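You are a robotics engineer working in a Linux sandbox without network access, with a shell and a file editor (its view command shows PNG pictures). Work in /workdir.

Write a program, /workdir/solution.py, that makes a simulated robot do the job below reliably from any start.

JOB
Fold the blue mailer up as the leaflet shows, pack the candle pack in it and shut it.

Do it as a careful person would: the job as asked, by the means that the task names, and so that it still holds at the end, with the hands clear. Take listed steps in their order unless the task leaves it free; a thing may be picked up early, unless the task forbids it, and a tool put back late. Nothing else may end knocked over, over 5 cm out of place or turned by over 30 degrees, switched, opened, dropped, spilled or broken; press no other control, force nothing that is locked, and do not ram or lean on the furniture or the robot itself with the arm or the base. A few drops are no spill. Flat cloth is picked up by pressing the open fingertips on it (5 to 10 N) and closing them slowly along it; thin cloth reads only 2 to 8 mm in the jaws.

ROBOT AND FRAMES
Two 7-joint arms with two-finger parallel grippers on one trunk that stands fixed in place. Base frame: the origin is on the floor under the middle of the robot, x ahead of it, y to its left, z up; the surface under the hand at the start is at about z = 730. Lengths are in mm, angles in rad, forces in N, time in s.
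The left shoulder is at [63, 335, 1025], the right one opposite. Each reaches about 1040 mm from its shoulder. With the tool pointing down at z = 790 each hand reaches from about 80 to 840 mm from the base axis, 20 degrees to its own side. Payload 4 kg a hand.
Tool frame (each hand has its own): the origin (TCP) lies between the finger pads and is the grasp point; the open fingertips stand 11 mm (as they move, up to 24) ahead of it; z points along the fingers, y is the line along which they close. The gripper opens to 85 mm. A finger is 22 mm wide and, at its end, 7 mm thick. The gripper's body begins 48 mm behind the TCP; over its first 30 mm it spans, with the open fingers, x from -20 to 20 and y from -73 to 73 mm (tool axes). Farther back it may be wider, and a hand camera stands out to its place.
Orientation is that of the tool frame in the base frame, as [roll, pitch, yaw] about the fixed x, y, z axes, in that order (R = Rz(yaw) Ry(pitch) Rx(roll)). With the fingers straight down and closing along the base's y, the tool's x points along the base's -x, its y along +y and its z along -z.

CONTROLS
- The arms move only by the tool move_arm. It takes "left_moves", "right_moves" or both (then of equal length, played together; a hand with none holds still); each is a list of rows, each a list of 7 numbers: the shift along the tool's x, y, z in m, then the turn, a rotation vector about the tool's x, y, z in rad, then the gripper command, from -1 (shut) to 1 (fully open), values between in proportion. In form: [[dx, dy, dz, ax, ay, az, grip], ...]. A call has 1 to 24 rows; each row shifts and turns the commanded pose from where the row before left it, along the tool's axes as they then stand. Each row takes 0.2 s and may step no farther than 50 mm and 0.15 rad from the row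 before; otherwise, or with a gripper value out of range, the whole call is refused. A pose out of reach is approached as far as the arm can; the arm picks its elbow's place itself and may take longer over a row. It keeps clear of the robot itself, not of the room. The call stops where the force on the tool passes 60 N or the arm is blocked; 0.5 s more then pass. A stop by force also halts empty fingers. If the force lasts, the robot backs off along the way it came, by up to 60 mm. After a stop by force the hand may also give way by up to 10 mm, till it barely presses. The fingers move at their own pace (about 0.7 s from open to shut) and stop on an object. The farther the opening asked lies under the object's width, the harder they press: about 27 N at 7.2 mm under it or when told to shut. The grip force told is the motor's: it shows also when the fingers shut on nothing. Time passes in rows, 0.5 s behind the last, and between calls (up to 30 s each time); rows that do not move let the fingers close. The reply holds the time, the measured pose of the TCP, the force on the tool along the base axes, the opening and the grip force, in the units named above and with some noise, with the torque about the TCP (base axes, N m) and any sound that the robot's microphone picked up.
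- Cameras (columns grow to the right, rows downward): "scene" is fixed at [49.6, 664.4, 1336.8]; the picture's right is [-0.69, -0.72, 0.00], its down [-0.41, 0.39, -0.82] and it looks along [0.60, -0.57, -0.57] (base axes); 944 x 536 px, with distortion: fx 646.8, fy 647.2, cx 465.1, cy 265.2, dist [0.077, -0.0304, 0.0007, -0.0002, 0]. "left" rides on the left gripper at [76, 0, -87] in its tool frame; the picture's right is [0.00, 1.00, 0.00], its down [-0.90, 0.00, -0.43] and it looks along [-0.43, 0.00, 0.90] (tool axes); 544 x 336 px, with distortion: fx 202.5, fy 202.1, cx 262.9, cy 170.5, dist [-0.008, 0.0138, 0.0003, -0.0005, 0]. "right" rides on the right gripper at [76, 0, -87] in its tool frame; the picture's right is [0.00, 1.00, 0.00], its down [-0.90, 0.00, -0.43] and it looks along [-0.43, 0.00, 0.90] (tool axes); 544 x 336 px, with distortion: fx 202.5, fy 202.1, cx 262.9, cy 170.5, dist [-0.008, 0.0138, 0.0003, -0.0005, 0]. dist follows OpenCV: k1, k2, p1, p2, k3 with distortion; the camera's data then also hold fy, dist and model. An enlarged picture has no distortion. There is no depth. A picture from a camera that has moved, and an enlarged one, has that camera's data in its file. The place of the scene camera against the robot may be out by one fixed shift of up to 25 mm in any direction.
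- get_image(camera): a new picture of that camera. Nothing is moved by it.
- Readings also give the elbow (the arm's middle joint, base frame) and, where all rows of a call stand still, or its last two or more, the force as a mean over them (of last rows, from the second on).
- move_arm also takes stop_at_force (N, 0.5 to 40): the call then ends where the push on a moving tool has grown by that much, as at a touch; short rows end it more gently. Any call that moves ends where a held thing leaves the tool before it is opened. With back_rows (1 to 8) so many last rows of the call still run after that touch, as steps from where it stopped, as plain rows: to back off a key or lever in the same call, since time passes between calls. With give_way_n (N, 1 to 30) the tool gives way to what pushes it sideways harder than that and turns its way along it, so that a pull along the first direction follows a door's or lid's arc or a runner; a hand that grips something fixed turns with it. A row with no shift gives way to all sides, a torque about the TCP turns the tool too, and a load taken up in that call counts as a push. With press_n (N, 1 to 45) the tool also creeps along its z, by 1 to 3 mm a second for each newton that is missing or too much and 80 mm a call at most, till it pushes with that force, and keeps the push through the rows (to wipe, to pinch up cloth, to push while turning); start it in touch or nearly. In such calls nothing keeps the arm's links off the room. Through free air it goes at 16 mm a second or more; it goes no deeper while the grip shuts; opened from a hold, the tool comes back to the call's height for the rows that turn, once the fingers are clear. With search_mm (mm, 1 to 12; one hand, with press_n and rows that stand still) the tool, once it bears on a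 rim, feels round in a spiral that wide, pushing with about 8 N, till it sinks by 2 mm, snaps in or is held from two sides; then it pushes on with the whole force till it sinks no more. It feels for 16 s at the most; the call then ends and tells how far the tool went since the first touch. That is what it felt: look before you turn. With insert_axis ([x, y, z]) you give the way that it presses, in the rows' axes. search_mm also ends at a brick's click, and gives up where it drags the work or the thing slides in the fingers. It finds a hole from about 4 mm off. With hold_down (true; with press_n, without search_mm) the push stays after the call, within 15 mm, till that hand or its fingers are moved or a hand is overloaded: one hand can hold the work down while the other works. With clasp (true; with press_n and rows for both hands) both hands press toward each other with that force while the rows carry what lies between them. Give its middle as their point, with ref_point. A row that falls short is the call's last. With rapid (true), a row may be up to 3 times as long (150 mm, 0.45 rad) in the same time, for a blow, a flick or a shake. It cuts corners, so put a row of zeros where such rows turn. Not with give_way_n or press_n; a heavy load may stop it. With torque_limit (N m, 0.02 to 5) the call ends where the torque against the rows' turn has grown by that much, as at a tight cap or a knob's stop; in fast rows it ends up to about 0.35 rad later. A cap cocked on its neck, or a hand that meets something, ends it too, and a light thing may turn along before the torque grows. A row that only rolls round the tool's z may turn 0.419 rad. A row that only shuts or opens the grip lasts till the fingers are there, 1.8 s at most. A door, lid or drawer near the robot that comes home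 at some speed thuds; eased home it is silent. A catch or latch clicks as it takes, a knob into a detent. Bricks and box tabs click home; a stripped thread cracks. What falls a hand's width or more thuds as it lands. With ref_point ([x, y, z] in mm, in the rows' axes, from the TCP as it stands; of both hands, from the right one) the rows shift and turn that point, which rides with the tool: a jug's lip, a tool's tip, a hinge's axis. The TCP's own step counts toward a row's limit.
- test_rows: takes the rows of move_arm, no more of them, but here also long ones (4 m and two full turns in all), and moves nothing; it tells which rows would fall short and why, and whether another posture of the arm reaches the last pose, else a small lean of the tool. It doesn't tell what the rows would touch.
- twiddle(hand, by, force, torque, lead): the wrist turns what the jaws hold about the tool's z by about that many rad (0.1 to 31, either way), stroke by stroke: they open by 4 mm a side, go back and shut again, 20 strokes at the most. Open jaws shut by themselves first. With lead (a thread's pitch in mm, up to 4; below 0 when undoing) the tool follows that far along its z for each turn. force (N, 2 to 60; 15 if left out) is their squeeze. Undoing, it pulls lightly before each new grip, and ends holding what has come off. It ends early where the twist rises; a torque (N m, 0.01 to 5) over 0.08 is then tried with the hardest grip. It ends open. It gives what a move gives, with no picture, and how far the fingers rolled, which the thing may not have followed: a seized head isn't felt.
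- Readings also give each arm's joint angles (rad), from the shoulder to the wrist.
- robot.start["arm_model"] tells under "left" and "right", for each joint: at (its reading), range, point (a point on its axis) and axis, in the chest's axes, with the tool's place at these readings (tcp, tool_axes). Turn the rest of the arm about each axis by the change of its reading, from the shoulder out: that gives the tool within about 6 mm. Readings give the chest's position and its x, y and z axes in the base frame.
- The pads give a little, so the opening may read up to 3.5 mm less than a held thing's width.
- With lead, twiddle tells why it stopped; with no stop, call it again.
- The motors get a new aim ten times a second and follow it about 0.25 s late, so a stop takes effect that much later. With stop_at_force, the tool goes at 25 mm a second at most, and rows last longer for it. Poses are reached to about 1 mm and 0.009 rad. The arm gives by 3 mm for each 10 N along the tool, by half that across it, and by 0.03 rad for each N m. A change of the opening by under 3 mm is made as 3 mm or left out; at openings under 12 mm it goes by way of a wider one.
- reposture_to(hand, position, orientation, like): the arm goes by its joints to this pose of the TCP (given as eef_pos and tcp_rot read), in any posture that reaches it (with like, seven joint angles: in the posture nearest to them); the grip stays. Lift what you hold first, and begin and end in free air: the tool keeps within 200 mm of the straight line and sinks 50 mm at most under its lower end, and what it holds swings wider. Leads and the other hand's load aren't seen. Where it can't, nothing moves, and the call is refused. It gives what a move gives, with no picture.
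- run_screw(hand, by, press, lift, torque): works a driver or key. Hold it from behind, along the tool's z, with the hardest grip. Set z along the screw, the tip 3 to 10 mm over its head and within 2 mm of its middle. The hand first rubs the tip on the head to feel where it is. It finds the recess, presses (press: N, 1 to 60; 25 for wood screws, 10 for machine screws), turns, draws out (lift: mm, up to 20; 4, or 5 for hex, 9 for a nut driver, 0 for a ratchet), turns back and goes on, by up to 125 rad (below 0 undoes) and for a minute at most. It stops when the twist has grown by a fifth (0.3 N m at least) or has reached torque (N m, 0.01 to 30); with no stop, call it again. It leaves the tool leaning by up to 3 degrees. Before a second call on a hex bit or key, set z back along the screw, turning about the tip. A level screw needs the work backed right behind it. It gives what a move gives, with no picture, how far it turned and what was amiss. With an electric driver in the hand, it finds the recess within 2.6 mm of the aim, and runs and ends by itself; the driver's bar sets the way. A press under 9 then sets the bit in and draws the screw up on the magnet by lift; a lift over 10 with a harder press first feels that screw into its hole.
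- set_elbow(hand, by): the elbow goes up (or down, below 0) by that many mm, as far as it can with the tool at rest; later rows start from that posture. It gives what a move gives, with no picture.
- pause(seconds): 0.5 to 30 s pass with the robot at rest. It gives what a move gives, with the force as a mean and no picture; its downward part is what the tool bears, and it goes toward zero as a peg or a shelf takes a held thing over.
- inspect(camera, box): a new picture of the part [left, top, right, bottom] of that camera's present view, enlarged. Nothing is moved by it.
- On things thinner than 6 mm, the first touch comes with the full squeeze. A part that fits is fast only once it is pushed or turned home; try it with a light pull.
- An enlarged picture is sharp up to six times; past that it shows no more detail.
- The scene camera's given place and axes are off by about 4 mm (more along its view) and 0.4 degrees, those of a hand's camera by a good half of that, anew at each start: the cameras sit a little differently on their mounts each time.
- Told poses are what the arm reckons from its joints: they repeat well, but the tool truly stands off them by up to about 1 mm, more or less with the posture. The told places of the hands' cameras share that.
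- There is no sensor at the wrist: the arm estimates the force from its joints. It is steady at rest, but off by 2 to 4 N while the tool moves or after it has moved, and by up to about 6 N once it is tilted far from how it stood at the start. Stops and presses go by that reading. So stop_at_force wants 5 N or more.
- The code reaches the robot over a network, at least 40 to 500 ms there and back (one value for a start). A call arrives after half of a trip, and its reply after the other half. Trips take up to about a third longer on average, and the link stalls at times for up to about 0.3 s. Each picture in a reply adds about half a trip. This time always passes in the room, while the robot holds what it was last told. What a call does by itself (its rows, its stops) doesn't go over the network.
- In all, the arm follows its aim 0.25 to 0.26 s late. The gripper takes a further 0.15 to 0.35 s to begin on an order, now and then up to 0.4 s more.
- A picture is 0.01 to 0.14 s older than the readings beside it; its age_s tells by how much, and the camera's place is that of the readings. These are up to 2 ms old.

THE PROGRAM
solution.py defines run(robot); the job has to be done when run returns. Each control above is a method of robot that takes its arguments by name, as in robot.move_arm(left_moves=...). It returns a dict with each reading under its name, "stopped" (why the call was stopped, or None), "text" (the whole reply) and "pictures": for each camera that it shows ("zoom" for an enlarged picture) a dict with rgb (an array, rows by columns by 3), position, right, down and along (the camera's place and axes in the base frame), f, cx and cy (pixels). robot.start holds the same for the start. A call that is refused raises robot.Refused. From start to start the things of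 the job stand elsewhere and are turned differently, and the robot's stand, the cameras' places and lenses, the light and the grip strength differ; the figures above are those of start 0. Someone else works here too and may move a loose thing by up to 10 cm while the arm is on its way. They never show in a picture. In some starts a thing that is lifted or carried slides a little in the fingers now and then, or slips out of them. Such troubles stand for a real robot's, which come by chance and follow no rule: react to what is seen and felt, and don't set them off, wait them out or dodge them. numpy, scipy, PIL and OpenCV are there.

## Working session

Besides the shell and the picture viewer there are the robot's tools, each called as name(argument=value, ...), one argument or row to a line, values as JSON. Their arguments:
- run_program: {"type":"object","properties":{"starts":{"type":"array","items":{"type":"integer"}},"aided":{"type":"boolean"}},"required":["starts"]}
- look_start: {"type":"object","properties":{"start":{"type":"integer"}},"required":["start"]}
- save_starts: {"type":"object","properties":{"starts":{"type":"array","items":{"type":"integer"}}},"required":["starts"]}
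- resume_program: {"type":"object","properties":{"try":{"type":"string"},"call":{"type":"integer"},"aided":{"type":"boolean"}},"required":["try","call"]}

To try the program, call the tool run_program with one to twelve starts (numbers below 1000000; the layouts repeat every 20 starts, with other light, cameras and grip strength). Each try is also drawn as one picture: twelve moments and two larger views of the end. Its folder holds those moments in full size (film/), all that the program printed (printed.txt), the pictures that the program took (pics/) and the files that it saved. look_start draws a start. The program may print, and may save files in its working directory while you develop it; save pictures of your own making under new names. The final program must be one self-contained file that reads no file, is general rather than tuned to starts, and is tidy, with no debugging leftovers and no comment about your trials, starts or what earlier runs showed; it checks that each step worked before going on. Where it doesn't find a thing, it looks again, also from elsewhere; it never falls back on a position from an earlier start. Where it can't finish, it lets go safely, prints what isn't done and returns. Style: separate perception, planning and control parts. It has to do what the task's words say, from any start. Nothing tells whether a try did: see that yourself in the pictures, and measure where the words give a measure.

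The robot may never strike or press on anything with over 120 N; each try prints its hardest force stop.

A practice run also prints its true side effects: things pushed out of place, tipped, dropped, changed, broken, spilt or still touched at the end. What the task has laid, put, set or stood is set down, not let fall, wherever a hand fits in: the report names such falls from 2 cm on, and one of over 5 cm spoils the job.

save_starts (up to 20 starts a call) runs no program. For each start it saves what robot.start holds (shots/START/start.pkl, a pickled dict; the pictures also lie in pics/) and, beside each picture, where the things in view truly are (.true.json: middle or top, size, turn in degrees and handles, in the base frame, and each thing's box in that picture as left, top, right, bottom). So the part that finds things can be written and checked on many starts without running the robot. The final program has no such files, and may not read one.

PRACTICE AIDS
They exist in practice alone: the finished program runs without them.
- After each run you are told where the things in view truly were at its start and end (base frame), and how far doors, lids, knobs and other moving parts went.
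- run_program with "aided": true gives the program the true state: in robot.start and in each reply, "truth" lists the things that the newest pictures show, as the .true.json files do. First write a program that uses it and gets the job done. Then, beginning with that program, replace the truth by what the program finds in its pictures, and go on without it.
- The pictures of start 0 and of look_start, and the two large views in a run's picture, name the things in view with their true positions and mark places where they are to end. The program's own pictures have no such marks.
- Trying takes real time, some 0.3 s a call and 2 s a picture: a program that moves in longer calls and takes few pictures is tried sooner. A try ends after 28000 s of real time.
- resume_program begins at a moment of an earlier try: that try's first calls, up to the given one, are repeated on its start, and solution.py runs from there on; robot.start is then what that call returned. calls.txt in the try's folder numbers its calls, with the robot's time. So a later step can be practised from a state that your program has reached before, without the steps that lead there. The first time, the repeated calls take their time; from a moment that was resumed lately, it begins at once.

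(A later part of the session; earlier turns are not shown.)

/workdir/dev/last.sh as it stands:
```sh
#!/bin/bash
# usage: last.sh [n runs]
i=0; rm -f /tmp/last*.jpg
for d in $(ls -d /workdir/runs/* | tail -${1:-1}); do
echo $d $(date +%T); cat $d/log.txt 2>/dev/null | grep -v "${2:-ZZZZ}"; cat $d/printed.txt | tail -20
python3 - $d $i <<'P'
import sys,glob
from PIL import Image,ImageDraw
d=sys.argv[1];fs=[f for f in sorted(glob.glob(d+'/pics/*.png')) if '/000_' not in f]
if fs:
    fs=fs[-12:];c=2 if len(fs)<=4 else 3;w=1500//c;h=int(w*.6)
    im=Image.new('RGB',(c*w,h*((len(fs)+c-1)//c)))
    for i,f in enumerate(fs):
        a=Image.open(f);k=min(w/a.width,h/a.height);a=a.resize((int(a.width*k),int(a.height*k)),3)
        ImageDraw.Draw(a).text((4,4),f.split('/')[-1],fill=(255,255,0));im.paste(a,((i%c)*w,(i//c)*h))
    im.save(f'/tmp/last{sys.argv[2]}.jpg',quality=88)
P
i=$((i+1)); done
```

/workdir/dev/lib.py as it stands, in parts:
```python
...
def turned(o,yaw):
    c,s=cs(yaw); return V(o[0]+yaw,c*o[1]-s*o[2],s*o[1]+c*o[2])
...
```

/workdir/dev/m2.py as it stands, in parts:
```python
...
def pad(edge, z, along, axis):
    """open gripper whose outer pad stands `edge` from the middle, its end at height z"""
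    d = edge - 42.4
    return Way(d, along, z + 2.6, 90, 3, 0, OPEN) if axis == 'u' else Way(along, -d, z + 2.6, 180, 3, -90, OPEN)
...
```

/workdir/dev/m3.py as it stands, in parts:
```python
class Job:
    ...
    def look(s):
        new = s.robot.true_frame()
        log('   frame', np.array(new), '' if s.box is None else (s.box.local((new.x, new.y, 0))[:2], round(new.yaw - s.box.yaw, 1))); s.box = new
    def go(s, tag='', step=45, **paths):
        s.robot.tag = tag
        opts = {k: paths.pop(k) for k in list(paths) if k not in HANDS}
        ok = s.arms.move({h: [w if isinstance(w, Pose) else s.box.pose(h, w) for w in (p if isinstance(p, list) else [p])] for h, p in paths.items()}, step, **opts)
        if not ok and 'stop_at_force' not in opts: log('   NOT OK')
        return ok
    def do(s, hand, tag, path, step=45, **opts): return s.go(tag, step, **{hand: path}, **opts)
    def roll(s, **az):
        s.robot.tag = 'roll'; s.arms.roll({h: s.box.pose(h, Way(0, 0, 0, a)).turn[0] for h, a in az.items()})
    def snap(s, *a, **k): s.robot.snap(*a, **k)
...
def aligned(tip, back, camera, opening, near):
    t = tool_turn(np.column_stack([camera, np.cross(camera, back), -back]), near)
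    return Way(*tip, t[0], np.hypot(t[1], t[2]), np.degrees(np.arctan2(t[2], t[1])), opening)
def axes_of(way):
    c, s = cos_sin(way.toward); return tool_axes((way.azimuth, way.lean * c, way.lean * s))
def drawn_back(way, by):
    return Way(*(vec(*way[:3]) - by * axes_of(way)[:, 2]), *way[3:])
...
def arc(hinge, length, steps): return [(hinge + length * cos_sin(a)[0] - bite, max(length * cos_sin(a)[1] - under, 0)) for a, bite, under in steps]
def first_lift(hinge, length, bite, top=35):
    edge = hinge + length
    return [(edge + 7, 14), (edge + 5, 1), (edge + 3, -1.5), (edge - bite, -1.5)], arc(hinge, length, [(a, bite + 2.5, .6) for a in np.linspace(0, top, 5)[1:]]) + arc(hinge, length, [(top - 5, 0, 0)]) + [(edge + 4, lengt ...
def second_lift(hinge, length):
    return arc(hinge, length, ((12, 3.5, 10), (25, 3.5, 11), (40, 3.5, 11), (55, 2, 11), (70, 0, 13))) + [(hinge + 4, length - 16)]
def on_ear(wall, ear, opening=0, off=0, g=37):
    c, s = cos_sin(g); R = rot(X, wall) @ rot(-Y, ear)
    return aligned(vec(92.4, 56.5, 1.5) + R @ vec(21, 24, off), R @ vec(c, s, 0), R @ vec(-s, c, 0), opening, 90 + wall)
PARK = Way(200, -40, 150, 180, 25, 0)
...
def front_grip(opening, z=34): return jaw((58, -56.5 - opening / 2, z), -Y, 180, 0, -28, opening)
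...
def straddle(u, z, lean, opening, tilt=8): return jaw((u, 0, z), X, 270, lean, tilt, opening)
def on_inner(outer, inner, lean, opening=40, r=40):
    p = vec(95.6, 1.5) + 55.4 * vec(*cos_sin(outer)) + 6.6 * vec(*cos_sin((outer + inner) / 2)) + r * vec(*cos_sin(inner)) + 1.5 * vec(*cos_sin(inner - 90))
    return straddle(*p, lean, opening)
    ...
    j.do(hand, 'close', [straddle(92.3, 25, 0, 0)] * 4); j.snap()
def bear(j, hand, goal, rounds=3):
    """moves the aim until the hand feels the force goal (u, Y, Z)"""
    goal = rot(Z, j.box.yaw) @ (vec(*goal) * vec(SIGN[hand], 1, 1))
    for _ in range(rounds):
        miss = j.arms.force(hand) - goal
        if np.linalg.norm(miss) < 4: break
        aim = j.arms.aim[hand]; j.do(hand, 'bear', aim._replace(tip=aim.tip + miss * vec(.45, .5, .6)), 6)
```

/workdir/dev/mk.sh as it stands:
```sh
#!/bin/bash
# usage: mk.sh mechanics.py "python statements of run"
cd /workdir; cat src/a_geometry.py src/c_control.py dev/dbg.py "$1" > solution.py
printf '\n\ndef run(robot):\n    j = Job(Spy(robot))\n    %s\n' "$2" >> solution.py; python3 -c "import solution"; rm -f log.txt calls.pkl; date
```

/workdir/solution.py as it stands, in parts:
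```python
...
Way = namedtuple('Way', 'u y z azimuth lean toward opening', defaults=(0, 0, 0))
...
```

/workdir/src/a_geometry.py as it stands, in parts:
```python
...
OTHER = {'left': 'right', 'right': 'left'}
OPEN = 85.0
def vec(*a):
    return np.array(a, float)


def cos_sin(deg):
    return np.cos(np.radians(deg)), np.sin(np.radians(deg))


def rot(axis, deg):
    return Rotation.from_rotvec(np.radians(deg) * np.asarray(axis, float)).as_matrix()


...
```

View /tmp/v.jpg

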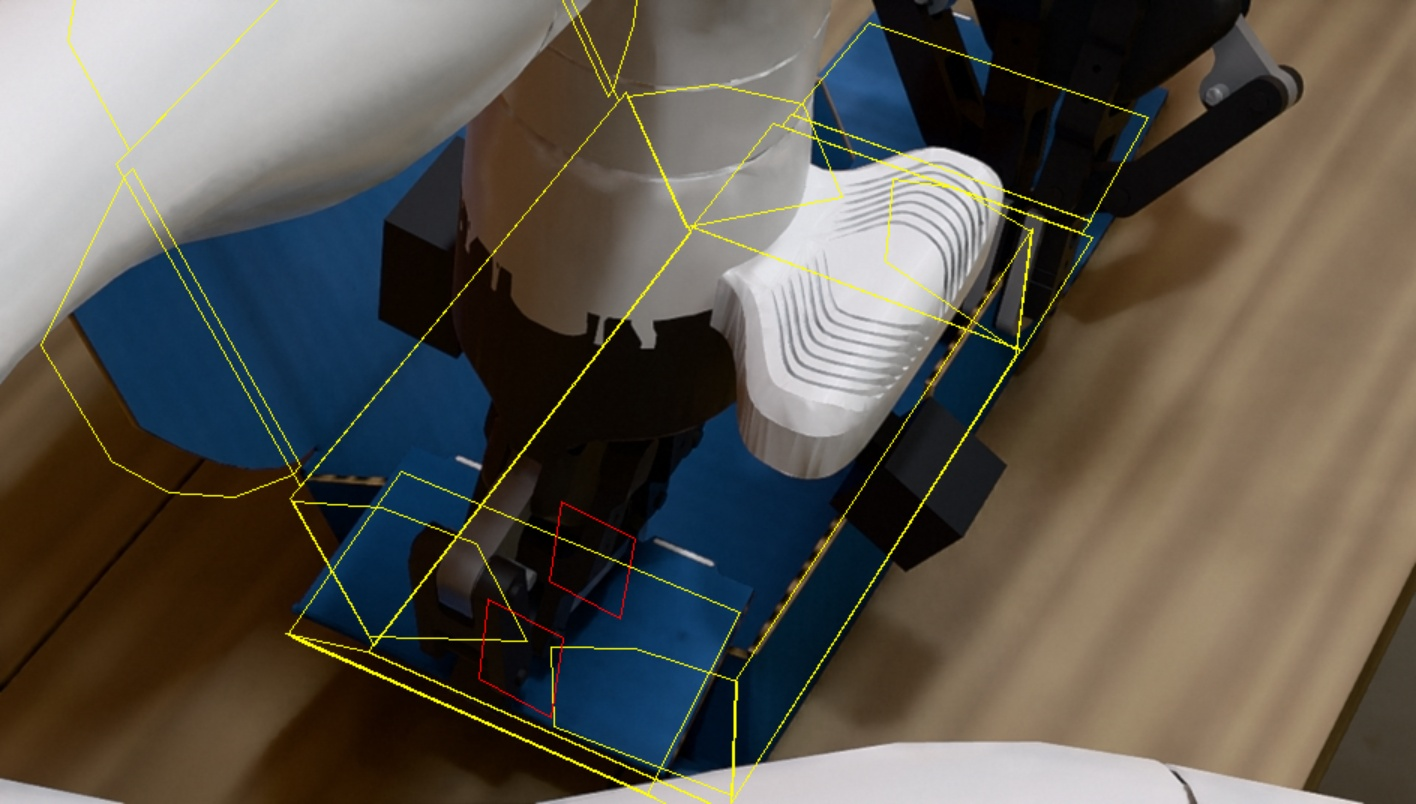

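```bash
cd /workdir
python3 - <<'P'
s=open('dev/m3.py').read()
a=s.index('def on_inner'); b=s.index('def bear')
new='''def on_inner(total, r=42):
    top = np.clip(total - 100, 8, 90)
    p = vec(151, 1.5) + 6.6 * vec(*cos_sin(top)) + r * vec(*cos_sin(total)) + 1.5 * vec(*cos_sin(total - 90))
    return straddle(*p, 3, OPEN, 0)
def side_lift(j, hand):
    down, up = first_lift(155.5, 56, 5, 45); pad = lambda u, z: straddle(u, z, 3, OPEN, 0)
    j.do(hand, 'to', [pad(220, 130)._replace(azimuth=180)]); j.roll(**{hand: 270})
    j.do(hand, 'over', pad(220, 40))
    j.do(hand, 'edge', [pad(*p) for p in down], 20)
    j.do(hand, 'lift', [pad(*p) for p in up], 8); j.do(hand, 'lift2', [pad(*p) for p in second_lift(155.5, 56)], 8)
    assert j.robot.T[hand[0] + 'iw'] > 15
    for part in ((100, 110), (120, 130), (140, 150), (160, 168)): j.do(hand, 'crease', [on_inner(a) for a in part], 10)
    j.snap()
    j.do(hand, 'relax', [on_inner(a) for a in (150, 130, 110, 90, 70)], 15)
def side_roll(j, hand):
    down, up = first_lift(95.6, 62, 5, 40); pad = lambda u, z: straddle(u, z, 3, OPEN, 0)
    j.do(hand, 'edge', [pad(*p) for p in down], 20)
    j.do(hand, 'lift', [pad(*p) for p in up], 8)
    j.do(hand, 'lift2', [pad(*p) for p in arc(95.6, 58, ((12, 1, 11), (25, 1, 12), (40, 1, 13)))], 8)
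    j.do(hand, 'lift2', [straddle(*p, l, OPEN) for p, l in zip(((127, 33), (114, 37), (98, 40)), (12, 22, 32))], 8); j.snap()
    j.do(hand, 'narrow', [straddle(97.3, 40, 32, 40)] * 3)
    j.do(hand, 'sweep', [straddle(97.3, 38, 15, 40)], 8)
    j.do(hand, 'sweep', [straddle(97.3, 32, 5, 40), straddle(97.3, 24, 0, 40)], 8); j.snap()
    for w in (28, 18): j.do(hand, 'close', [straddle(97.3, 24, 0, w)] * 3)
    j.snap()
    j.do(hand, 'close', [straddle(92.3, 24, 0, 0)] * 4); j.snap()
'''
open('dev/m3.py','w').write(s[:a]+new+s[b:])
P
dev/mk.sh dev/m3.py "j.arms.aim['right'] = j.box.pose('right', front_grip(0, 25)); side_lift(j,'left'); side_roll(j,'left')"; sed -n 50,54p runs/023_start4/calls.txt | cut -c1-150
```

```text
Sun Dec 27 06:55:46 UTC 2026
50 118.9 s move_arm
51 119.1 s inspect
52 120.3 s move_arm
53 121.6 s move_arm
54 123.7 s move_arm
```

resume_program(
  try="runs/023_start4",
  call=52,
  aided=true,
)

```text
start 4: the program ran to its end; ended at 161 s after 27 calls; force stops 0; side effects: cb box front is still touched; cb box left inner is still touched; picture: runs/024_start4/film.png
truly, at the start (base frame, mm): blue mailer middle [478.0, 100.0, 731.0], turned -66.0 degrees; candle pack middle [644.0, -190.0, 748.0], turned -6.0 degrees; blue mailer inside top [482.0, 102.0, 733.0], turned -66.0 degrees; cooker leg middle [510.0, -315.0, 798.0], turned -90.0 degrees; cooker leg middle [555.0, -315.0, 798.0], turned -90.0 degrees; cooker leg middle [600.0, -315.0, 798.0], turned -90.0 degrees; cooker leg middle [645.0, -315.0, 798.0], turned -90.0 degrees; blue mailer right inner wall middle [554.0, -68.0, 731.0], turned to 0.0 degrees (shut 90.0, open 0.0); blue mailer right wall top middle [541.0, -41.0, 731.0], turned to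 0.0 degrees (shut 90.0, open 0.0); blue mailer right front ear middle [451.0, -41.0, 731.0], turned to -0.0 degrees (shut 90.0, open 0.0); blue mailer right outer wall middle [529.0, -13.0, 731.0], turned to -0.0 degrees (shut 90.0, open 0.0); blue mailer left back ear middle [506.0, 241.0, 731.0], turned to 0.0 degrees (shut 90.0, open 0.0); wick knob middle [427.0, -355.0, 739.0], turned 90.0 degrees; blue mailer left outer wall middle [428.0, 213.0, 731.0], turned to -0.0 degrees (shut 90.0, open 0.0); blue mailer back wall middle [555.0, 134.0, 731.0], turned to -0.0 degrees (shut 90.0, open 0.0); blue mailer left wall top middle [416.0, 241.0, 731.0], turned to 0.0 degrees (shut 90.0, open 0.0)
truly, at the end (base frame, mm): blue mailer middle [488.0, 94.0, 731.0], turned -89.0 degrees; candle pack middle [644.0, -190.0, 748.0], turned -6.0 degrees; blue mailer inside top [492.0, 94.0, 733.0], turned -89.0 degrees; blue mailer left wall top middle [486.0, 188.0, 790.0], turned to 6.9 degrees (shut 90.0, open 0.0); blue mailer left inner wall middle [485.0, 197.0, 818.0], turned to -28.9 degrees (shut 90.0, open 0.0); blue mailer left outer wall middle [486.0, 189.0, 759.0], turned to 91.2 degrees (shut 90.0, open 0.0); blue mailer right front ear middle [457.0, -6.0, 758.0], turned to 74.2 degrees (shut 90.0, open 0.0); blue mailer left front ear middle [453.0, 178.0, 758.0], turned to 108.0 degrees (shut 90.0, open 0.0); blue mailer left back ear middle [530.0, 186.0, 765.0], turned to 92.3 degrees (shut 90.0, open 0.0); blue mailer front wall middle [431.0, 93.0, 759.0], turned to 89.5 degrees (shut 90.0, open 0.0); blue mailer right outer wall middle [490.0, -29.0, 732.0], turned to 0.3 degrees (shut 90.0, open 0.0); blue mailer left lid wing middle [586.0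, 201.0, 834.0], turned to 0.0 degrees (shut 90.0, open 0.0); blue mailer right back ear middle [535.0, -5.0, 765.0], turned to 72.1 degrees (shut 90.0, open 0.0); blue mailer right wall top middle [491.0, -60.0, 732.0], turned to -0.0 degrees (shut 90.0, open 0.0); blue mailer back wall middle [555.0, 95.0, 757.0], turned to 66.4 degrees (shut 90.0, open 0.0); blue mailer right inner wall middle [492.0, -91.0, 732.0], turned to -0.0 degrees (shut 90.0, open 0.0)
truly, parts that move: blue mailer right inner wall turns from 90 (shut) to 0 (open) degrees: 0 at the start, 0 to 0 on the way, -0 at the end; blue mailer right wall top turns from 90 (shut) to 0 (open) degrees: 0 at the start, 0 to 0 on the way, -0 at the end; blue mailer right front ear turns from 90 (shut) to 0 (open) degrees: -0 at the start, -18.1 to 145.7 on the way, 74.2 at the end; blue mailer right outer wall turns from 90 (shut) to 0 (open) degrees: -0 at the start, -0 to 0.3 on the way, 0.3 at the end; blue mailer left back ear turns from 90 (shut) to 0 (open) degrees: 0 at the start, 0 to 152.1 on the way, 92.3 at the end; blue mailer left outer wall turns from 90 (shut) to 0 (open) degrees: -0 at the start, -0 to 91.5 on the way, 91.2 at the end; blue mailer back wall turns from 90 (shut) to 0 (open) degrees: -0 at the start, -0 to 74 on the way, 66.4 at the end; blue mailer left wall top turns from 90 (shut) to 0 (open) degrees: 0 at the start, -14.1 to 11.7 on the way, 6.9 at the end
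```

```bash
cd /workdir && sed -i 's#cat $d/log.txt 2>/dev/null |#cat $d/log.txt 2>/dev/null | sed "${Q:-s/ q\\[[^]]*\\]//g}" | grep -v "inspect t= $" |#' dev/last.sh && dev/last.sh
```

```text
/workdir/runs/024_start4 07:02:40
   frame [488.3  94.4 -89.4] 
[1] to t=121.6 L(177,0,132) F(-1,-3,1) w85.0 -> fw=89
[2] roll t=123.8 L(177,0,132) F(1,-1,-1) w85.0 
[3] over t=124.9 L(177,-0,42) F(1,-1,1) w85.0 -> bm=(-1,0,1|0,0)
[4] edge t=126.7 L(168,1,2) F(8,-2,4) w85.0 
[5] lift t=130.8 L(173,1,3) F(1,-2,1) w85.0 -> bm=(0,0,1|0,0) fw=90 liw=11
[6] lift2 t=134.0 L(118,0,43) F(5,-1,1) w85.0 -> liw=71 low=4 lwt=12
[7] crease t=135.1 L(103,0,45) F(5,1,0) w85.0 -> bm=(0,0,2|0,0) liw=91 low=8
[8] crease t=136.2 L(89,0,41) F(3,-1,1) w85.0 -> bm=(0,0,1|0,0) bw=66 liw=114 low=10 lwt=11
[9] crease t=137.3 L(77,0,31) F(4,-0,1) w85.0 -> liw=136 low=4 lwt=9
[10] crease t=138.4 L(70,1,20) F(4,-0,2) w85.0 -> liw=153 low=1 lwt=8
[11] get_image t= 
[12] inspect t= -> low=0
[13] relax t=140.8 L(130,1,44) F(-1,-1,-2) w85.0 -> liw=81 lwt=1
[14] edge t=142.5 L(116,1,1) F(11,0,3) w85.0 -> bm=(0,1,1|0,0) liw=95 lwt=2
[15] lift t=146.7 L(119,0,3) F(1,1,2) w85.0 -> bm=(1,1,2|-1,0) liw=88 low=11
[16] lift2 t=148.6 L(101,1,28) F(8,-2,2) w85.0 -> bm=(1,1,1|-1,0) fw=89 lfe=84 liw=69 low=38 lwt=1
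[17] lift2 t=150.7 L(66,3,72) F(8,4,14) w85.0 -> bm=(1,1,2|-1,0) fw=90 lbe=86 lfe=89 liw=5 low=82 lwt=-10
[18] inspect t= -> lbe=87 liw=1 low=84
[19] narrow t=152.5 L(85,1,57) F(3,1,2) w59.7 -> bm=(0,0,1|0,0) lbe=86 liw=-14 low=83 lwt=-14
[20] sweep t=153.9 L(82,1,50) F(10,-1,6) w57.9 -> lbe=90 lfe=91 liw=-20 low=91 lwt=-4
[21] sweep t=155.4 L(83,1,48) F(15,-7,38) w58.5 -> fw=89 lbe=93 lfe=117 liw=-18 low=92 lwt=10
[23] close t=157.1 L(85,1,47) F(8,-4,36) w57.6 -> lfe=115 liw=-20 low=91 lwt=9
[24] close t=158.4 L(88,1,47) F(5,-3,34) w56.7 -> fw=90 lbe=92 lfe=107 liw=-21 lwt=7
[26] close t=160.2 L(94,1,44) F(7,-3,31) w56.4 -> lfe=108 liw=-28
[27] inspect t= -> liw=-29
```

View /tmp/last0.jpg

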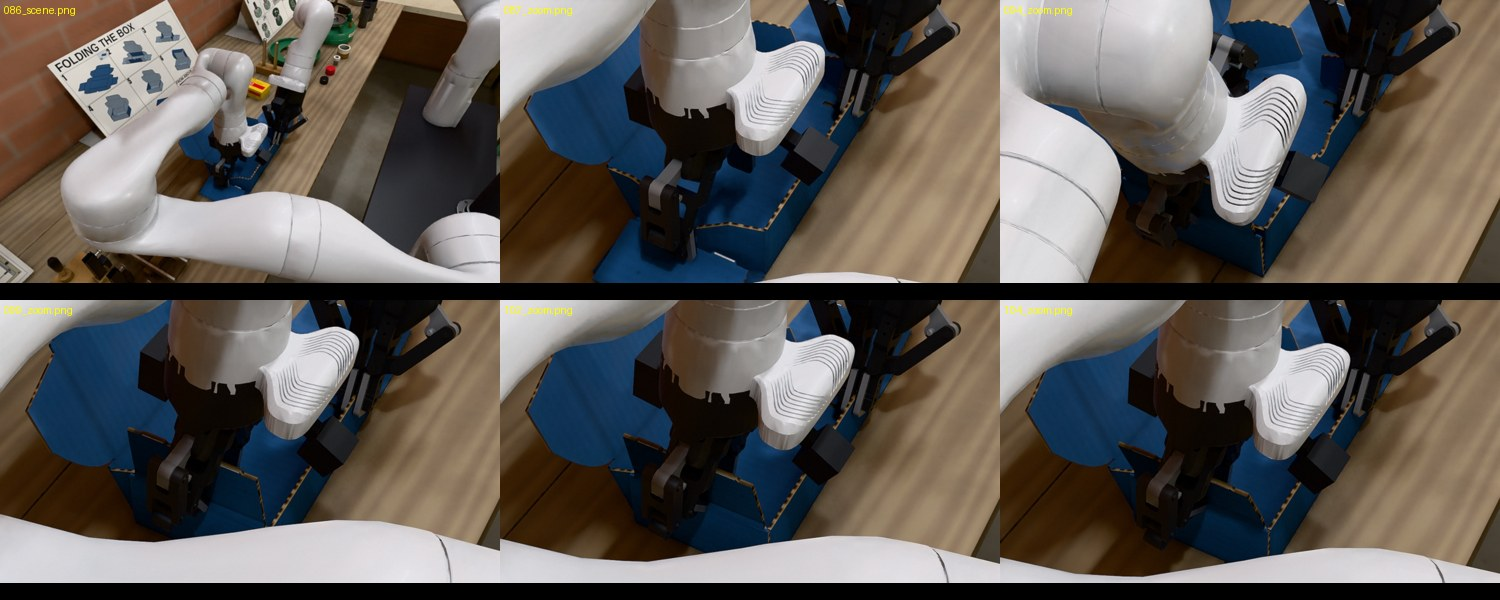

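```bash
cd /workdir
python3 - <<'P'
s=open('dev/m3.py').read()
a=s.index('def on_inner'); b=s.index('def bear')
new='''def inner_point(outer, total, r):
    return vec(95.6, 1.5) + 55.4 * vec(*cos_sin(outer)) + 6.6 * vec(*cos_sin(outer + 8)) + r * vec(*cos_sin(total)) + 1.5 * vec(*cos_sin(total - 90))
def by_outer(outer, total, lean): return straddle(*inner_point(outer, total, 40), lean, 40)
def by_inner(outer, total, lean, r=30):
    c, s = cos_sin(lean); return straddle(*(inner_point(outer, total, r) + 43 * vec(c, -s)), lean, 40)
def side_lift(j, hand):
    down, up = first_lift(95.6, 116, 3, 35); pad = lambda u, z: straddle(u, z, 3, OPEN, 0)
    j.do(hand, 'to', [pad(220, 130)._replace(azimuth=180)]); j.roll(**{hand: 270})
    j.do(hand, 'over', pad(220, 40))
    j.do(hand, 'edge', [pad(*p) for p in down], 20)
    j.do(hand, 'lift', [pad(*p) for p in up[:4]], 10)
    j.do(hand, 'let go', [pad(*p) for p in up[4:6]] + [straddle(228, 40, 25, 40)] * 3, 20)
    assert j.robot.T[hand[0] + 'ow'] > 6
    j.do(hand, 'under', [straddle(222, 9, 25, 40), straddle(203, 9, 25, 40)], 20)
    j.do(hand, 'raise', [by_outer(a, a, l) for a, l in ((20, 25), (35, 25), (50, 25), (65, 20), (78, 12), (90, 5))], 15)
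    j.do(hand, 'crease', [by_outer(91, t, 0) for t in (110, 130, 150)], 12)
    j.do(hand, 'crease', [by_outer(91, t, 0) for t in (170, 190, 210)], 12); j.snap()
    j.do(hand, 'relax', [by_outer(*s) for s in ((88, 185, 0), (78, 160, 0), (65, 135, 5), (52, 112, 15), (38, 88, 30))], 15)
def side_roll(j, hand):
    j.do(hand, 'behind', [by_outer(30, 70, 35), by_inner(44, 60, 42, 40), by_inner(44, 90, 42, 27)], 25); j.snap()
    j.do(hand, 'push', [by_inner(50, 112, 42, 27), by_inner(58, 128, 42, 28)], 12)
    j.do(hand, 'push', [by_inner(70, 152, 40)], 12)
    j.do(hand, 'push', [by_inner(80, 170, 32), by_inner(88, 185, 22)], 12); j.snap()
    j.do(hand, 'sweep', [straddle(97.8, 38, 10, 40)], 8)
    j.do(hand, 'sweep', [straddle(97.5, 26, 0, 40)], 8); j.snap()
    for w in (28, 18): j.do(hand, 'close', [straddle(97.3, 24, 0, w)] * 3)
    j.snap()
    j.do(hand, 'close', [straddle(92.3, 24, 0, 0)] * 4); j.snap()
    j.do(hand, 'down', [straddle(92.3, 12, 0, 0)], 4); j.snap()
'''
open('dev/m3.py','w').write(s[:a]+new+s[b:])
P
dev/mk.sh dev/m3.py "j.arms.aim['right'] = j.box.pose('right', front_grip(0, 25)); side_lift(j,'left'); side_roll(j,'left')"
```

```text
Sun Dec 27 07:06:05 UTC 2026
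```

resume_program(
  try="runs/023_start4",
  call=52,
  aided=true,
)

```text
start 4: the program crashed; ended at 131 s after 6 calls; force stops 0; side effects: cb box front is still touched; picture: runs/025_start4/film.png
truly, at the start (base frame, mm): blue mailer middle [478.0, 100.0, 731.0], turned -66.0 degrees; candle pack middle [644.0, -190.0, 748.0], turned -6.0 degrees; blue mailer inside top [482.0, 102.0, 733.0], turned -66.0 degrees; cooker leg middle [510.0, -315.0, 798.0], turned -90.0 degrees; cooker leg middle [555.0, -315.0, 798.0], turned -90.0 degrees; cooker leg middle [600.0, -315.0, 798.0], turned -90.0 degrees; cooker leg middle [645.0, -315.0, 798.0], turned -90.0 degrees; blue mailer right inner wall middle [554.0, -68.0, 731.0], turned to 0.0 degrees (shut 90.0, open 0.0); blue mailer right wall top middle [541.0, -41.0, 731.0], turned to 0.0 degrees (shut 90.0, open 0.0); blue mailer right front ear middle [451.0, -41.0, 731.0], turned to -0.0 degrees (shut 90.0, open 0.0); blue mailer right outer wall middle [529.0, -13.0, 731.0], turned to -0.0 degrees (shut 90.0, open 0.0); blue mailer left back ear middle [506.0, 241.0, 731.0], turned to 0.0 degrees (shut 90.0, open 0.0); wick knob middle [427.0, -355.0, 739.0], turned 90.0 degrees; blue mailer left outer wall middle [428.0, 213.0, 731.0], turned to -0.0 degrees (shut 90.0, open 0.0); blue mailer back wall middle [555.0, 134.0, 731.0], turned to -0.0 degrees (shut 90.0, open 0.0); blue mailer left wall top middle [416.0, 241.0, 731.0], turned to 0.0 degrees (shut 90.0, open 0.0)
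truly, at the end (base frame, mm): blue mailer middle [488.0, 95.0, 731.0], turned -89.0 degrees; candle pack middle [644.0, -190.0, 748.0], turned -6.0 degrees; blue mailer inside top [492.0, 95.0, 733.0], turned -89.0 degrees; blue mailer right front ear middle [457.0, -5.0, 758.0], turned to 74.2 degrees (shut 90.0, open 0.0); blue mailer front wall middle [432.0, 94.0, 759.0], turned to 89.4 degrees (shut 90.0, open 0.0); blue mailer left inner wall middle [486.0, 279.0, 732.0], turned to -1.0 degrees (shut 90.0, open 0.0); blue mailer left wall top middle [487.0, 249.0, 732.0], turned to -0.9 degrees (shut 90.0, open 0.0); blue mailer right outer wall middle [490.0, -29.0, 732.0], turned to 0.1 degrees (shut 90.0, open 0.0); blue mailer right back ear middle [535.0, -5.0, 765.0], turned to 72.1 degrees (shut 90.0, open 0.0); blue mailer right wall top middle [490.0, -60.0, 732.0], turned to 0.0 degrees (shut 90.0, open 0.0); blue mailer left outer wall middle [487.0, 218.0, 732.0], turned to 1.0 degrees (shut 90.0, open 0.0); blue mailer left front ear middle [455.0, 192.0, 758.0], turned to 78.6 degrees (shut 90.0, open 0.0); blue mailer left back ear middle [532.0, 193.0, 765.0], turned to 78.0 degrees (shut 90.0, open 0.0); link bar middle [562.0, 413.0, 748.0], turned -90.0 degrees; blue mailer right inner wall middle [490.0, -90.0, 732.0], turned to -0.0 degrees (shut 90.0, open 0.0); blue mailer back wall middle [556.0, 95.0, 757.0], turned to 66.6 degrees (shut 90.0, open 0.0)
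truly, parts that move: blue mailer right inner wall turns from 90 (shut) to 0 (open) degrees: 0 at the start, 0 to 0 on the way, -0 at the end; blue mailer right wall top turns from 90 (shut) to 0 (open) degrees: 0 at the start, 0 to 0 on the way, 0 at the end; blue mailer right front ear turns from 90 (shut) to 0 (open) degrees: -0 at the start, -0 to 74.2 on the way, 74.2 at the end; blue mailer right outer wall turns from 90 (shut) to 0 (open) degrees: -0 at the start, -0 to 0.1 on the way, 0.1 at the end; blue mailer left back ear turns from 90 (shut) to 0 (open) degrees: 0 at the start, 0 to 78 on the way, 78 at the end; blue mailer left outer wall turns from 90 (shut) to 0 (open) degrees: -0 at the start, -0 to 1 on the way, 1 at the end; blue mailer back wall turns from 90 (shut) to 0 (open) degrees: -0 at the start, -0 to 66.6 on the way, 66.6 at the end; blue mailer left wall top turns from 90 (shut) to 0 (open) degrees: 0 at the start, -0.9 to 0 on the way, -0.9 at the end
Traceback (most recent call last):
  File "solution.py", line 383, in run
    j.arms.aim['right'] = j.box.pose('right', front_grip(0, 25)); side_lift(j,'left'); side_roll(j,'left')
                                                                  ~~~~~~~~~^^^^^^^^^^
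  File "solution.py", line 355, in side_lift
    assert j.robot.T[hand[0] + 'ow'] > 6
           ^^^^^^^^^^^^^^^^^^^^^^^^^^^^^
AssertionError
```

```bash
cd /workdir && dev/last.sh
```

```text
/workdir/runs/025_start4 07:08:29
   frame [488.3  94.4 -89.4] 
[1] to t=121.6 L(178,0,132) F(-1,-3,-0) w85.0 -> fw=89
[2] roll t=123.7 L(177,1,132) F(3,-1,-0) w85.0 
[3] over t=124.8 L(177,-0,42) F(0,1,1) w85.0 
[4] edge t=126.6 L(168,0,2) F(6,1,3) w85.0 -> bm=(-1,0,2|0,0)
[5] lift t=128.9 L(142,1,68) F(-1,-0,-2) w85.0 -> liw=-1 low=1 lwt=-1
[6] let go t=131.2 L(210,1,50) F(-1,-1,-2) w40.5 -> bm=(-1,0,1|0,0)
Traceback (most recent call last):
  File "solution.py", line 383, in run
    j.arms.aim['right'] = j.box.pose('right', front_grip(0, 25)); side_lift(j,'left'); side_roll(j,'left')
                                                                  ~~~~~~~~~^^^^^^^^^^
  File "solution.py", line 355, in side_lift
    assert j.robot.T[hand[0] + 'ow'] > 6
           ^^^^^^^^^^^^^^^^^^^^^^^^^^^^^
AssertionError
```

View /tmp/last0.jpg

```text
The path /tmp/last0.jpg does not exist. Please provide a valid path.
```

```bash
cd /workdir && python3 - <<'P'
s=open('dev/m3.py').read()
a=s.index('def side_lift'); b=s.index("    j.do(hand, 'crease', [by_outer(91, t, 0) for t in (110")
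new='''def turned(way, pivot, R):
    axes = R @ axes_of(way)
    return aligned(pivot + R @ (vec(*way[:3]) - pivot), -axes[:, 2], axes[:, 0], way.opening, way.azimuth)
def under_side(a, bite=3):
    lean = min(30, 90 - a); c, s = cos_sin(lean)
    return straddle(*(vec(95.6, 1.5) + (116 - bite) * vec(*cos_sin(a)) + 1.5 * vec(*cos_sin(a - 90)) - 13 * vec(s, c)), lean, 40)
def side_lift(j, hand):
    holder = OTHER[hand]
    j.do(hand, 'to', [straddle(235, 130, 0, 40)._replace(azimuth=180)]); j.roll(**{hand: 270})
    j.go('tip', **{hand: straddle(225, 45, 30, 40), holder: turned(front_grip(0, 36), vec(95.6, 0, 0), rot(Y, 5))}); j.snap()
    j.do(hand, 'under', [straddle(218, 14, 30, 40), straddle(202, 14, 30, 40)], 20)
    j.do(holder, 'lower', [front_grip(0), front_grip(0, 25)], 10)
    j.do(hand, 'raise', [under_side(a) for a in (18, 30)], 15)
    j.do(hand, 'raise', [under_side(a) for a in (45, 60, 75)] + [by_outer(90, 90, 0)], 15)
'''
open('dev/m3.py','w').write(s[:a]+new+s[b:])
P
dev/mk.sh dev/m3.py "j.arms.aim['right'] = j.box.pose('right', front_grip(0, 25)); side_lift(j,'left'); side_roll(j,'left')"
```

```text
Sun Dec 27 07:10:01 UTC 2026
```

resume_program(
  try="runs/023_start4",
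  call=52,
  aided=true,
)

```text
start 4: the program ran to its end; ended at 157 s after 29 calls; force stops 0; side effects: cb box front is still touched; cb box left side is still touched; cb box left inner is still touched; picture: runs/026_start4/film.png
truly, at the start (base frame, mm): blue mailer middle [478.0, 100.0, 731.0], turned -66.0 degrees; candle pack middle [644.0, -190.0, 748.0], turned -6.0 degrees; blue mailer inside top [482.0, 102.0, 733.0], turned -66.0 degrees; cooker leg middle [510.0, -315.0, 798.0], turned -90.0 degrees; cooker leg middle [555.0, -315.0, 798.0], turned -90.0 degrees; cooker leg middle [600.0, -315.0, 798.0], turned -90.0 degrees; cooker leg middle [645.0, -315.0, 798.0], turned -90.0 degrees; blue mailer right inner wall middle [554.0, -68.0, 731.0], turned to 0.0 degrees (shut 90.0, open 0.0); blue mailer right wall top middle [541.0, -41.0, 731.0], turned to 0.0 degrees (shut 90.0, open 0.0); blue mailer right front ear middle [451.0, -41.0, 731.0], turned to -0.0 degrees (shut 90.0, open 0.0); blue mailer right outer wall middle [529.0, -13.0, 731.0], turned to -0.0 degrees (shut 90.0, open 0.0); blue mailer left back ear middle [506.0, 241.0, 731.0], turned to 0.0 degrees (shut 90.0, open 0.0); wick knob middle [427.0, -355.0, 739.0], turned 90.0 degrees; blue mailer left outer wall middle [428.0, 213.0, 731.0], turned to -0.0 degrees (shut 90.0, open 0.0); blue mailer back wall middle [555.0, 134.0, 731.0], turned to -0.0 degrees (shut 90.0, open 0.0); blue mailer left wall top middle [416.0, 241.0, 731.0], turned to 0.0 degrees (shut 90.0, open 0.0)
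truly, at the end (base frame, mm): blue mailer middle [487.0, 96.0, 731.0], turned -89.0 degrees; candle pack middle [644.0, -190.0, 748.0], turned -6.0 degrees; blue mailer inside top [491.0, 96.0, 733.0], turned -89.0 degrees; blue mailer left wall top middle [486.0, 191.0, 790.0], turned to 21.5 degrees (shut 90.0, open 0.0); blue mailer left inner wall middle [486.0, 169.0, 775.0], turned to 109.0 degrees (shut 90.0, open 0.0); blue mailer left outer wall middle [486.0, 192.0, 759.0], turned to 89.5 degrees (shut 90.0, open 0.0); blue mailer left front ear middle [454.0, 188.0, 758.0], turned to 89.5 degrees (shut 90.0, open 0.0); blue mailer right front ear middle [455.0, -4.0, 758.0], turned to 74.2 degrees (shut 90.0, open 0.0); blue mailer left back ear middle [530.0, 189.0, 765.0], turned to 89.3 degrees (shut 90.0, open 0.0); blue mailer front wall middle [430.0, 95.0, 759.0], turned to 89.7 degrees (shut 90.0, open 0.0); blue mailer right outer wall middle [488.0, -28.0, 732.0], turned to 0.8 degrees (shut 90.0, open 0.0); blue mailer right back ear middle [533.0, -4.0, 765.0], turned to 72.1 degrees (shut 90.0, open 0.0); blue mailer left lid wing middle [584.0, 201.0, 834.0], turned to 0.0 degrees (shut 90.0, open 0.0); blue mailer back wall middle [554.0, 96.0, 757.0], turned to 67.7 degrees (shut 90.0, open 0.0); blue mailer right wall top middle [489.0, -59.0, 732.0], turned to 0.0 degrees (shut 90.0, open 0.0); blue mailer lid middle [585.0, 97.0, 833.0], turned to 0.4 degrees (shut 90.0, open 0.0)
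truly, parts that move: blue mailer right inner wall turns from 90 (shut) to 0 (open) degrees: 0 at the start, 0 to 0 on the way, 0 at the end; blue mailer right wall top turns from 90 (shut) to 0 (open) degrees: 0 at the start, 0 to 0 on the way, 0 at the end; blue mailer right front ear turns from 90 (shut) to 0 (open) degrees: -0 at the start, -0 to 74.2 on the way, 74.2 at the end; blue mailer right outer wall turns from 90 (shut) to 0 (open) degrees: -0 at the start, -0 to 3.8 on the way, 0.8 at the end; blue mailer left back ear turns from 90 (shut) to 0 (open) degrees: 0 at the start, 0 to 95.8 on the way, 89.3 at the end; blue mailer left outer wall turns from 90 (shut) to 0 (open) degrees: -0 at the start, -0 to 90.5 on the way, 89.5 at the end; blue mailer back wall turns from 90 (shut) to 0 (open) degrees: -0 at the start, -0 to 67.7 on the way, 67.7 at the end; blue mailer left wall top turns from 90 (shut) to 0 (open) degrees: 0 at the start, 0 to 39.9 on the way, 21.5 at the end
```

```bash
cd /workdir && dev/last.sh
```

```text
/workdir/runs/026_start4 07:13:01
   frame [488.3  94.4 -89.4] 
[1] to t=121.6 L(215,1,131) F(-2,-2,-1) w40.5 
[2] roll t=123.7 L(215,1,131) F(2,-1,-0) w40.5 -> fw=89
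[3] tip t=125.2 L(208,1,56) F(-0,-2,-1) w40.5 R(62,-57,44) F(0,-0,-1) w3.3 -> bm=(1,-1,9|0,4) fw=88 row=4
[4] get_image t= 
[6] under t=127.2 L(186,0,26) F(2,-0,-2) w40.8 -> bm=(2,-1,9|0,4) low=1
[7] lower t=128.3 R(59,-58,38) F(8,-4,17) w3.3 -> bm=(0,-2,2|-1,0) bw=66 fw=91 liw=4 low=7 lwt=5 row=1
[8] raise t=129.7 L(171,-0,57) F(4,0,-4) w40.5 -> bm=(0,-2,1|-1,0) fw=90 liw=12 low=18 lwt=13
[9] raise t=132.5 L(76,0,106) F(2,-1,-1) w40.5 -> bm=(0,-1,1|-1,0) lbe=87 lfe=89 liw=6 low=85 lwt=7
[10] crease t=134.5 L(39,-0,87) F(1,-0,4) w40.5 -> bm=(-1,-1,1|-1,0) lbe=96 lfe=90 liw=14 low=90 lwt=40
[11] crease t=136.4 L(37,1,49) F(-0,-1,8) w40.8 -> bm=(-1,-1,1|0,0) lbe=95 liw=77 lwt=37
[12] inspect t= -> liw=78 lwt=36
[13] relax t=139.9 L(129,-0,92) F(0,-0,-0) w40.5 -> lbe=78 lfe=86 liw=38 low=49 lwt=26
[14] behind t=141.4 L(159,-0,58) F(1,1,-2) w40.5 -> low=48
[16] push t=143.4 L(129,1,63) F(2,0,-0) w40.5 -> lfe=87 liw=40 low=58 lwt=28
[17] push t=145.3 L(109,0,61) F(1,-2,-0) w40.5 -> lbe=80 lfe=88 liw=47 low=70 lwt=33
[18] push t=146.9 L(88,1,56) F(2,2,0) w40.5 -> lbe=87 lfe=89 liw=55 low=85 lwt=40
[20] sweep t=148.6 L(78,1,44) F(2,-2,5) w40.8 -> lbe=95 lfe=90 liw=77 low=90 lwt=37
[21] sweep t=149.9 L(76,1,38) F(3,-5,23) w46.8 -> lbe=93 lfe=92 liw=97 lwt=28
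[22] inspect t= -> liw=99 lwt=26
[23] close t=151.6 L(80,1,39) F(2,-4,27) w35.7 -> bw=67 lbe=92 lfe=90 liw=106 lwt=22
[24] close t=153.0 L(82,1,39) F(-6,-5,24) w34.8 -> lbe=89 liw=108 low=89 lwt=21
[26] close t=154.8 L(82,1,39) F(-13,-3,22) w34.8 
[28] down t=156.4 L(82,1,38) F(-8,-9,46) w34.5 -> bm=(-2,-1,1|0,0) bw=68 liw=109 low=90
```

View /tmp/last0.jpg

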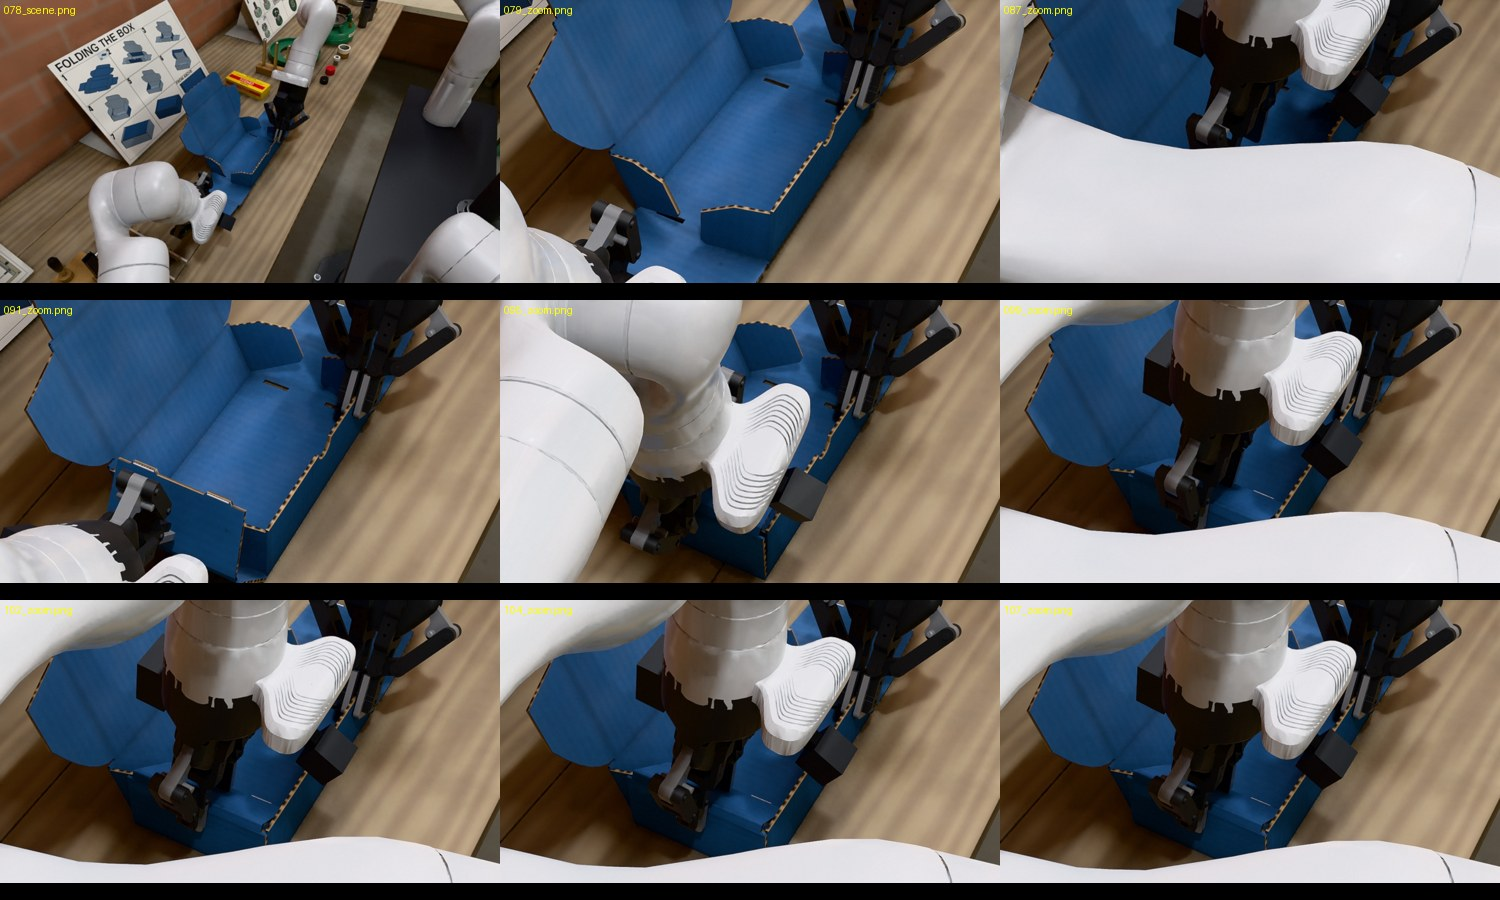

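```bash
cd /workdir
cat runs/018_start4/calls.txt | head -20 | tr '\n' ';'; sed 's/ q\[[^]]*\]//g' runs/017_start4/log.txt | head -24| cut -c1-200; head -3 runs/018_start4/log.txt | cut -c1-200
```

```text
1 8.0 s reposture_to;2 11.8 s reposture_to;3 13.7 s move_arm;4 15.0 s move_arm;5 16.7 s move_arm;6 20.4 s move_arm;7 22.2 s move_arm;8 24.1 s move_arm;9 26.4 s move_arm;10 29.5 s move_arm;11 31.0 s move_arm;12 36.1 s move_arm;13 37.9 s move_arm;14 41.4 s move_arm;15 43.1 s move_arm;16 45.2 s move_arm;17 46.9 s move_arm;18 49.2 s move_arm;19 50.6 s move_arm;20 52.5 s move_arm;   frame [478.3 100.1 -65.9] 
[1] posture t=8.0 L(150,60,170) F(2,-2,-0) w85.0 
[2] posture t=11.8 R(150,0,170) F(1,-2,-0) w85.0 
[3] over t=13.7 L(112,80,52) F(2,-1,0) w85.0 R(30,26,41) F(1,-2,-0) 
[4] hold t=15.0 R(29,27,8) F(3,-7,22) -> bm=(0,2,1|-0,0)
   frame [479.9 101.5 -65.9] (array([-0.6,  2. ]), np.float64(-0.0))
[5] edge t=16.7 L(102,80,2) F(6,-2,4) w85.0 
[6] lift t=20.4 L(54,79,39) F(2,-0,0) w85.0 -> lbe=87
   frame [480.1 101.5 -65.9] (array([0.1, 0.3]), np.float64(0.0))
[7] erect t=22.2 L(52,80,22) F(3,-0,1) w85.0 -> bm=(-1,0,1|-0,0) lbe=89
[8] pinch t=24.1 L(93,81,22) F(3,-0,-1) w3.3 -> lbe=90
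[9] unhold t=26.4 R(200,-40,150) F(0,-0,-1) -> bm=(0,0,2|-0,0)
[10] half t=29.5 L(105,59,31) F(-1,-0,1) w3.3 -> bm=(0,-1,2|-0,1) bw=46 fw=1 lbe=52
[11] carry t=31.0 L(57,101,30) F(1,-0,0) w3.3 -> bm=(14,3,2|-24,0) lbe=53
[12] over t=36.1 L(112,44,23) F(1,1,-1) w3.3 -> bm=(1,1,2|0,1) bw=135 lbe=-17 rbe=-1
[13] over t=37.9 L(110,41,25) F(0,2,6) w4.8 -> bm=(2,-1,3|0,2) bw=145 fw=2 lbe=-26 rbe=-14
[14] back t=41.4 L(112,56,25) F(1,-2,-3) w3.3 -> bm=(-3,1,10|0,5) bw=80 lbe=8 lfe=1 lid=1 low=-1 rbe=-5
[15] open t=43.1 L(113,56,26) F(2,-2,-2) w30.0 -> bm=(-3,-1,1|1,0) bw=74 lbe=6 low=0
[16] away t=45.2 L(200,-40,150) F(-1,1,-0) 
   frame [489.   93.5 -89.3] (array([-3.5, -1. ]), np.float64(0.7))
[17] inspect t= 
[18] roll t=47.4 R(191,34,150) F(1,-1,0) 
[19] over t=49.5 L(65,-80,71) F(-1,-2,0) w84.9 R(46,5,24) F(2,-1,1) -> fw=1
[20] hold t=50.8 R(25,12,4) F(10,-4,22) -> bm=(-8,4,1|0,0) bw=71 lid=0
   frame [489.   93.4 -89.3] 
[1] roll t=46.9 R(192,34,150) F(2,-1,0) q[-23,69,-85,81,47,75,127] 
[2] over t=49.2 L(52,-80,73) F(-0,-0,1) w84.9 q[-12,49,-64,116,61,54,4] R(15,17,16) F(2,-0,-0) q[-10,74,-66,100,78,28,97] -> bw=74 fw=1
```

```bash
cd /workdir && tail -2 runs/017_start4/solution.py; cat >> dev/m3.py <<'P'

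def on_back(a, r=49, push=0):
    c, s = cos_sin(a); return Way(45, 56.5 + r * c + 1.5 * s + 7 * s, 1.5 + r * s - 1.5 * c - push, 180, 10, 0)
def flatten(j):
    ear = lambda a: np.interp(a, (0, 90, 130, 150), (90, 20, -12, -29))
    j.do('right', 'above', [on_back(136, push=-70), on_back(136, push=-5)])
    for a, push in ((146, 4), (154, 9), (162, 14), (168, 18), (174, 22)):
        j.go('press', 8, left=on_ear(a, ear(a)), right=on_back(a, push=push))
    j.snap()
    j.go('ease', 12, left=[on_ear(a, ear(a)) for a in (160, 146, 136)], right=[on_back(160, push=5), on_back(146), on_back(136, push=-10)])
    j.do('right', 'away', [on_back(136, push=-80), PARK])
    j.go('back', left=[on_ear(a, e) for a, e in ((125, -8), (112, 0), (100, 5), (92, 8))])
    w = on_ear(92, 8, 30); j.go('open', left=[w] * 3)
    j.go('away', left=[drawn_back(w, 70), PARK]); j.look(); j.snap()
P
dev/mk.sh dev/m3.py "j.box = Frame(490,90,-90); j.arms.aim['left'] = j.box.pose('left', on_ear(136,-17)); flatten(j); front_wall(j); ears(j,'right')"
```

```text
    j = Job(Spy(robot))
    back_wall(j, Frame(490,90,-90)); front_wall(j); ears(j,'right'); hand_over(j,'right'); ears(j,'left',(160,155))
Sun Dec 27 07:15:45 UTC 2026
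```

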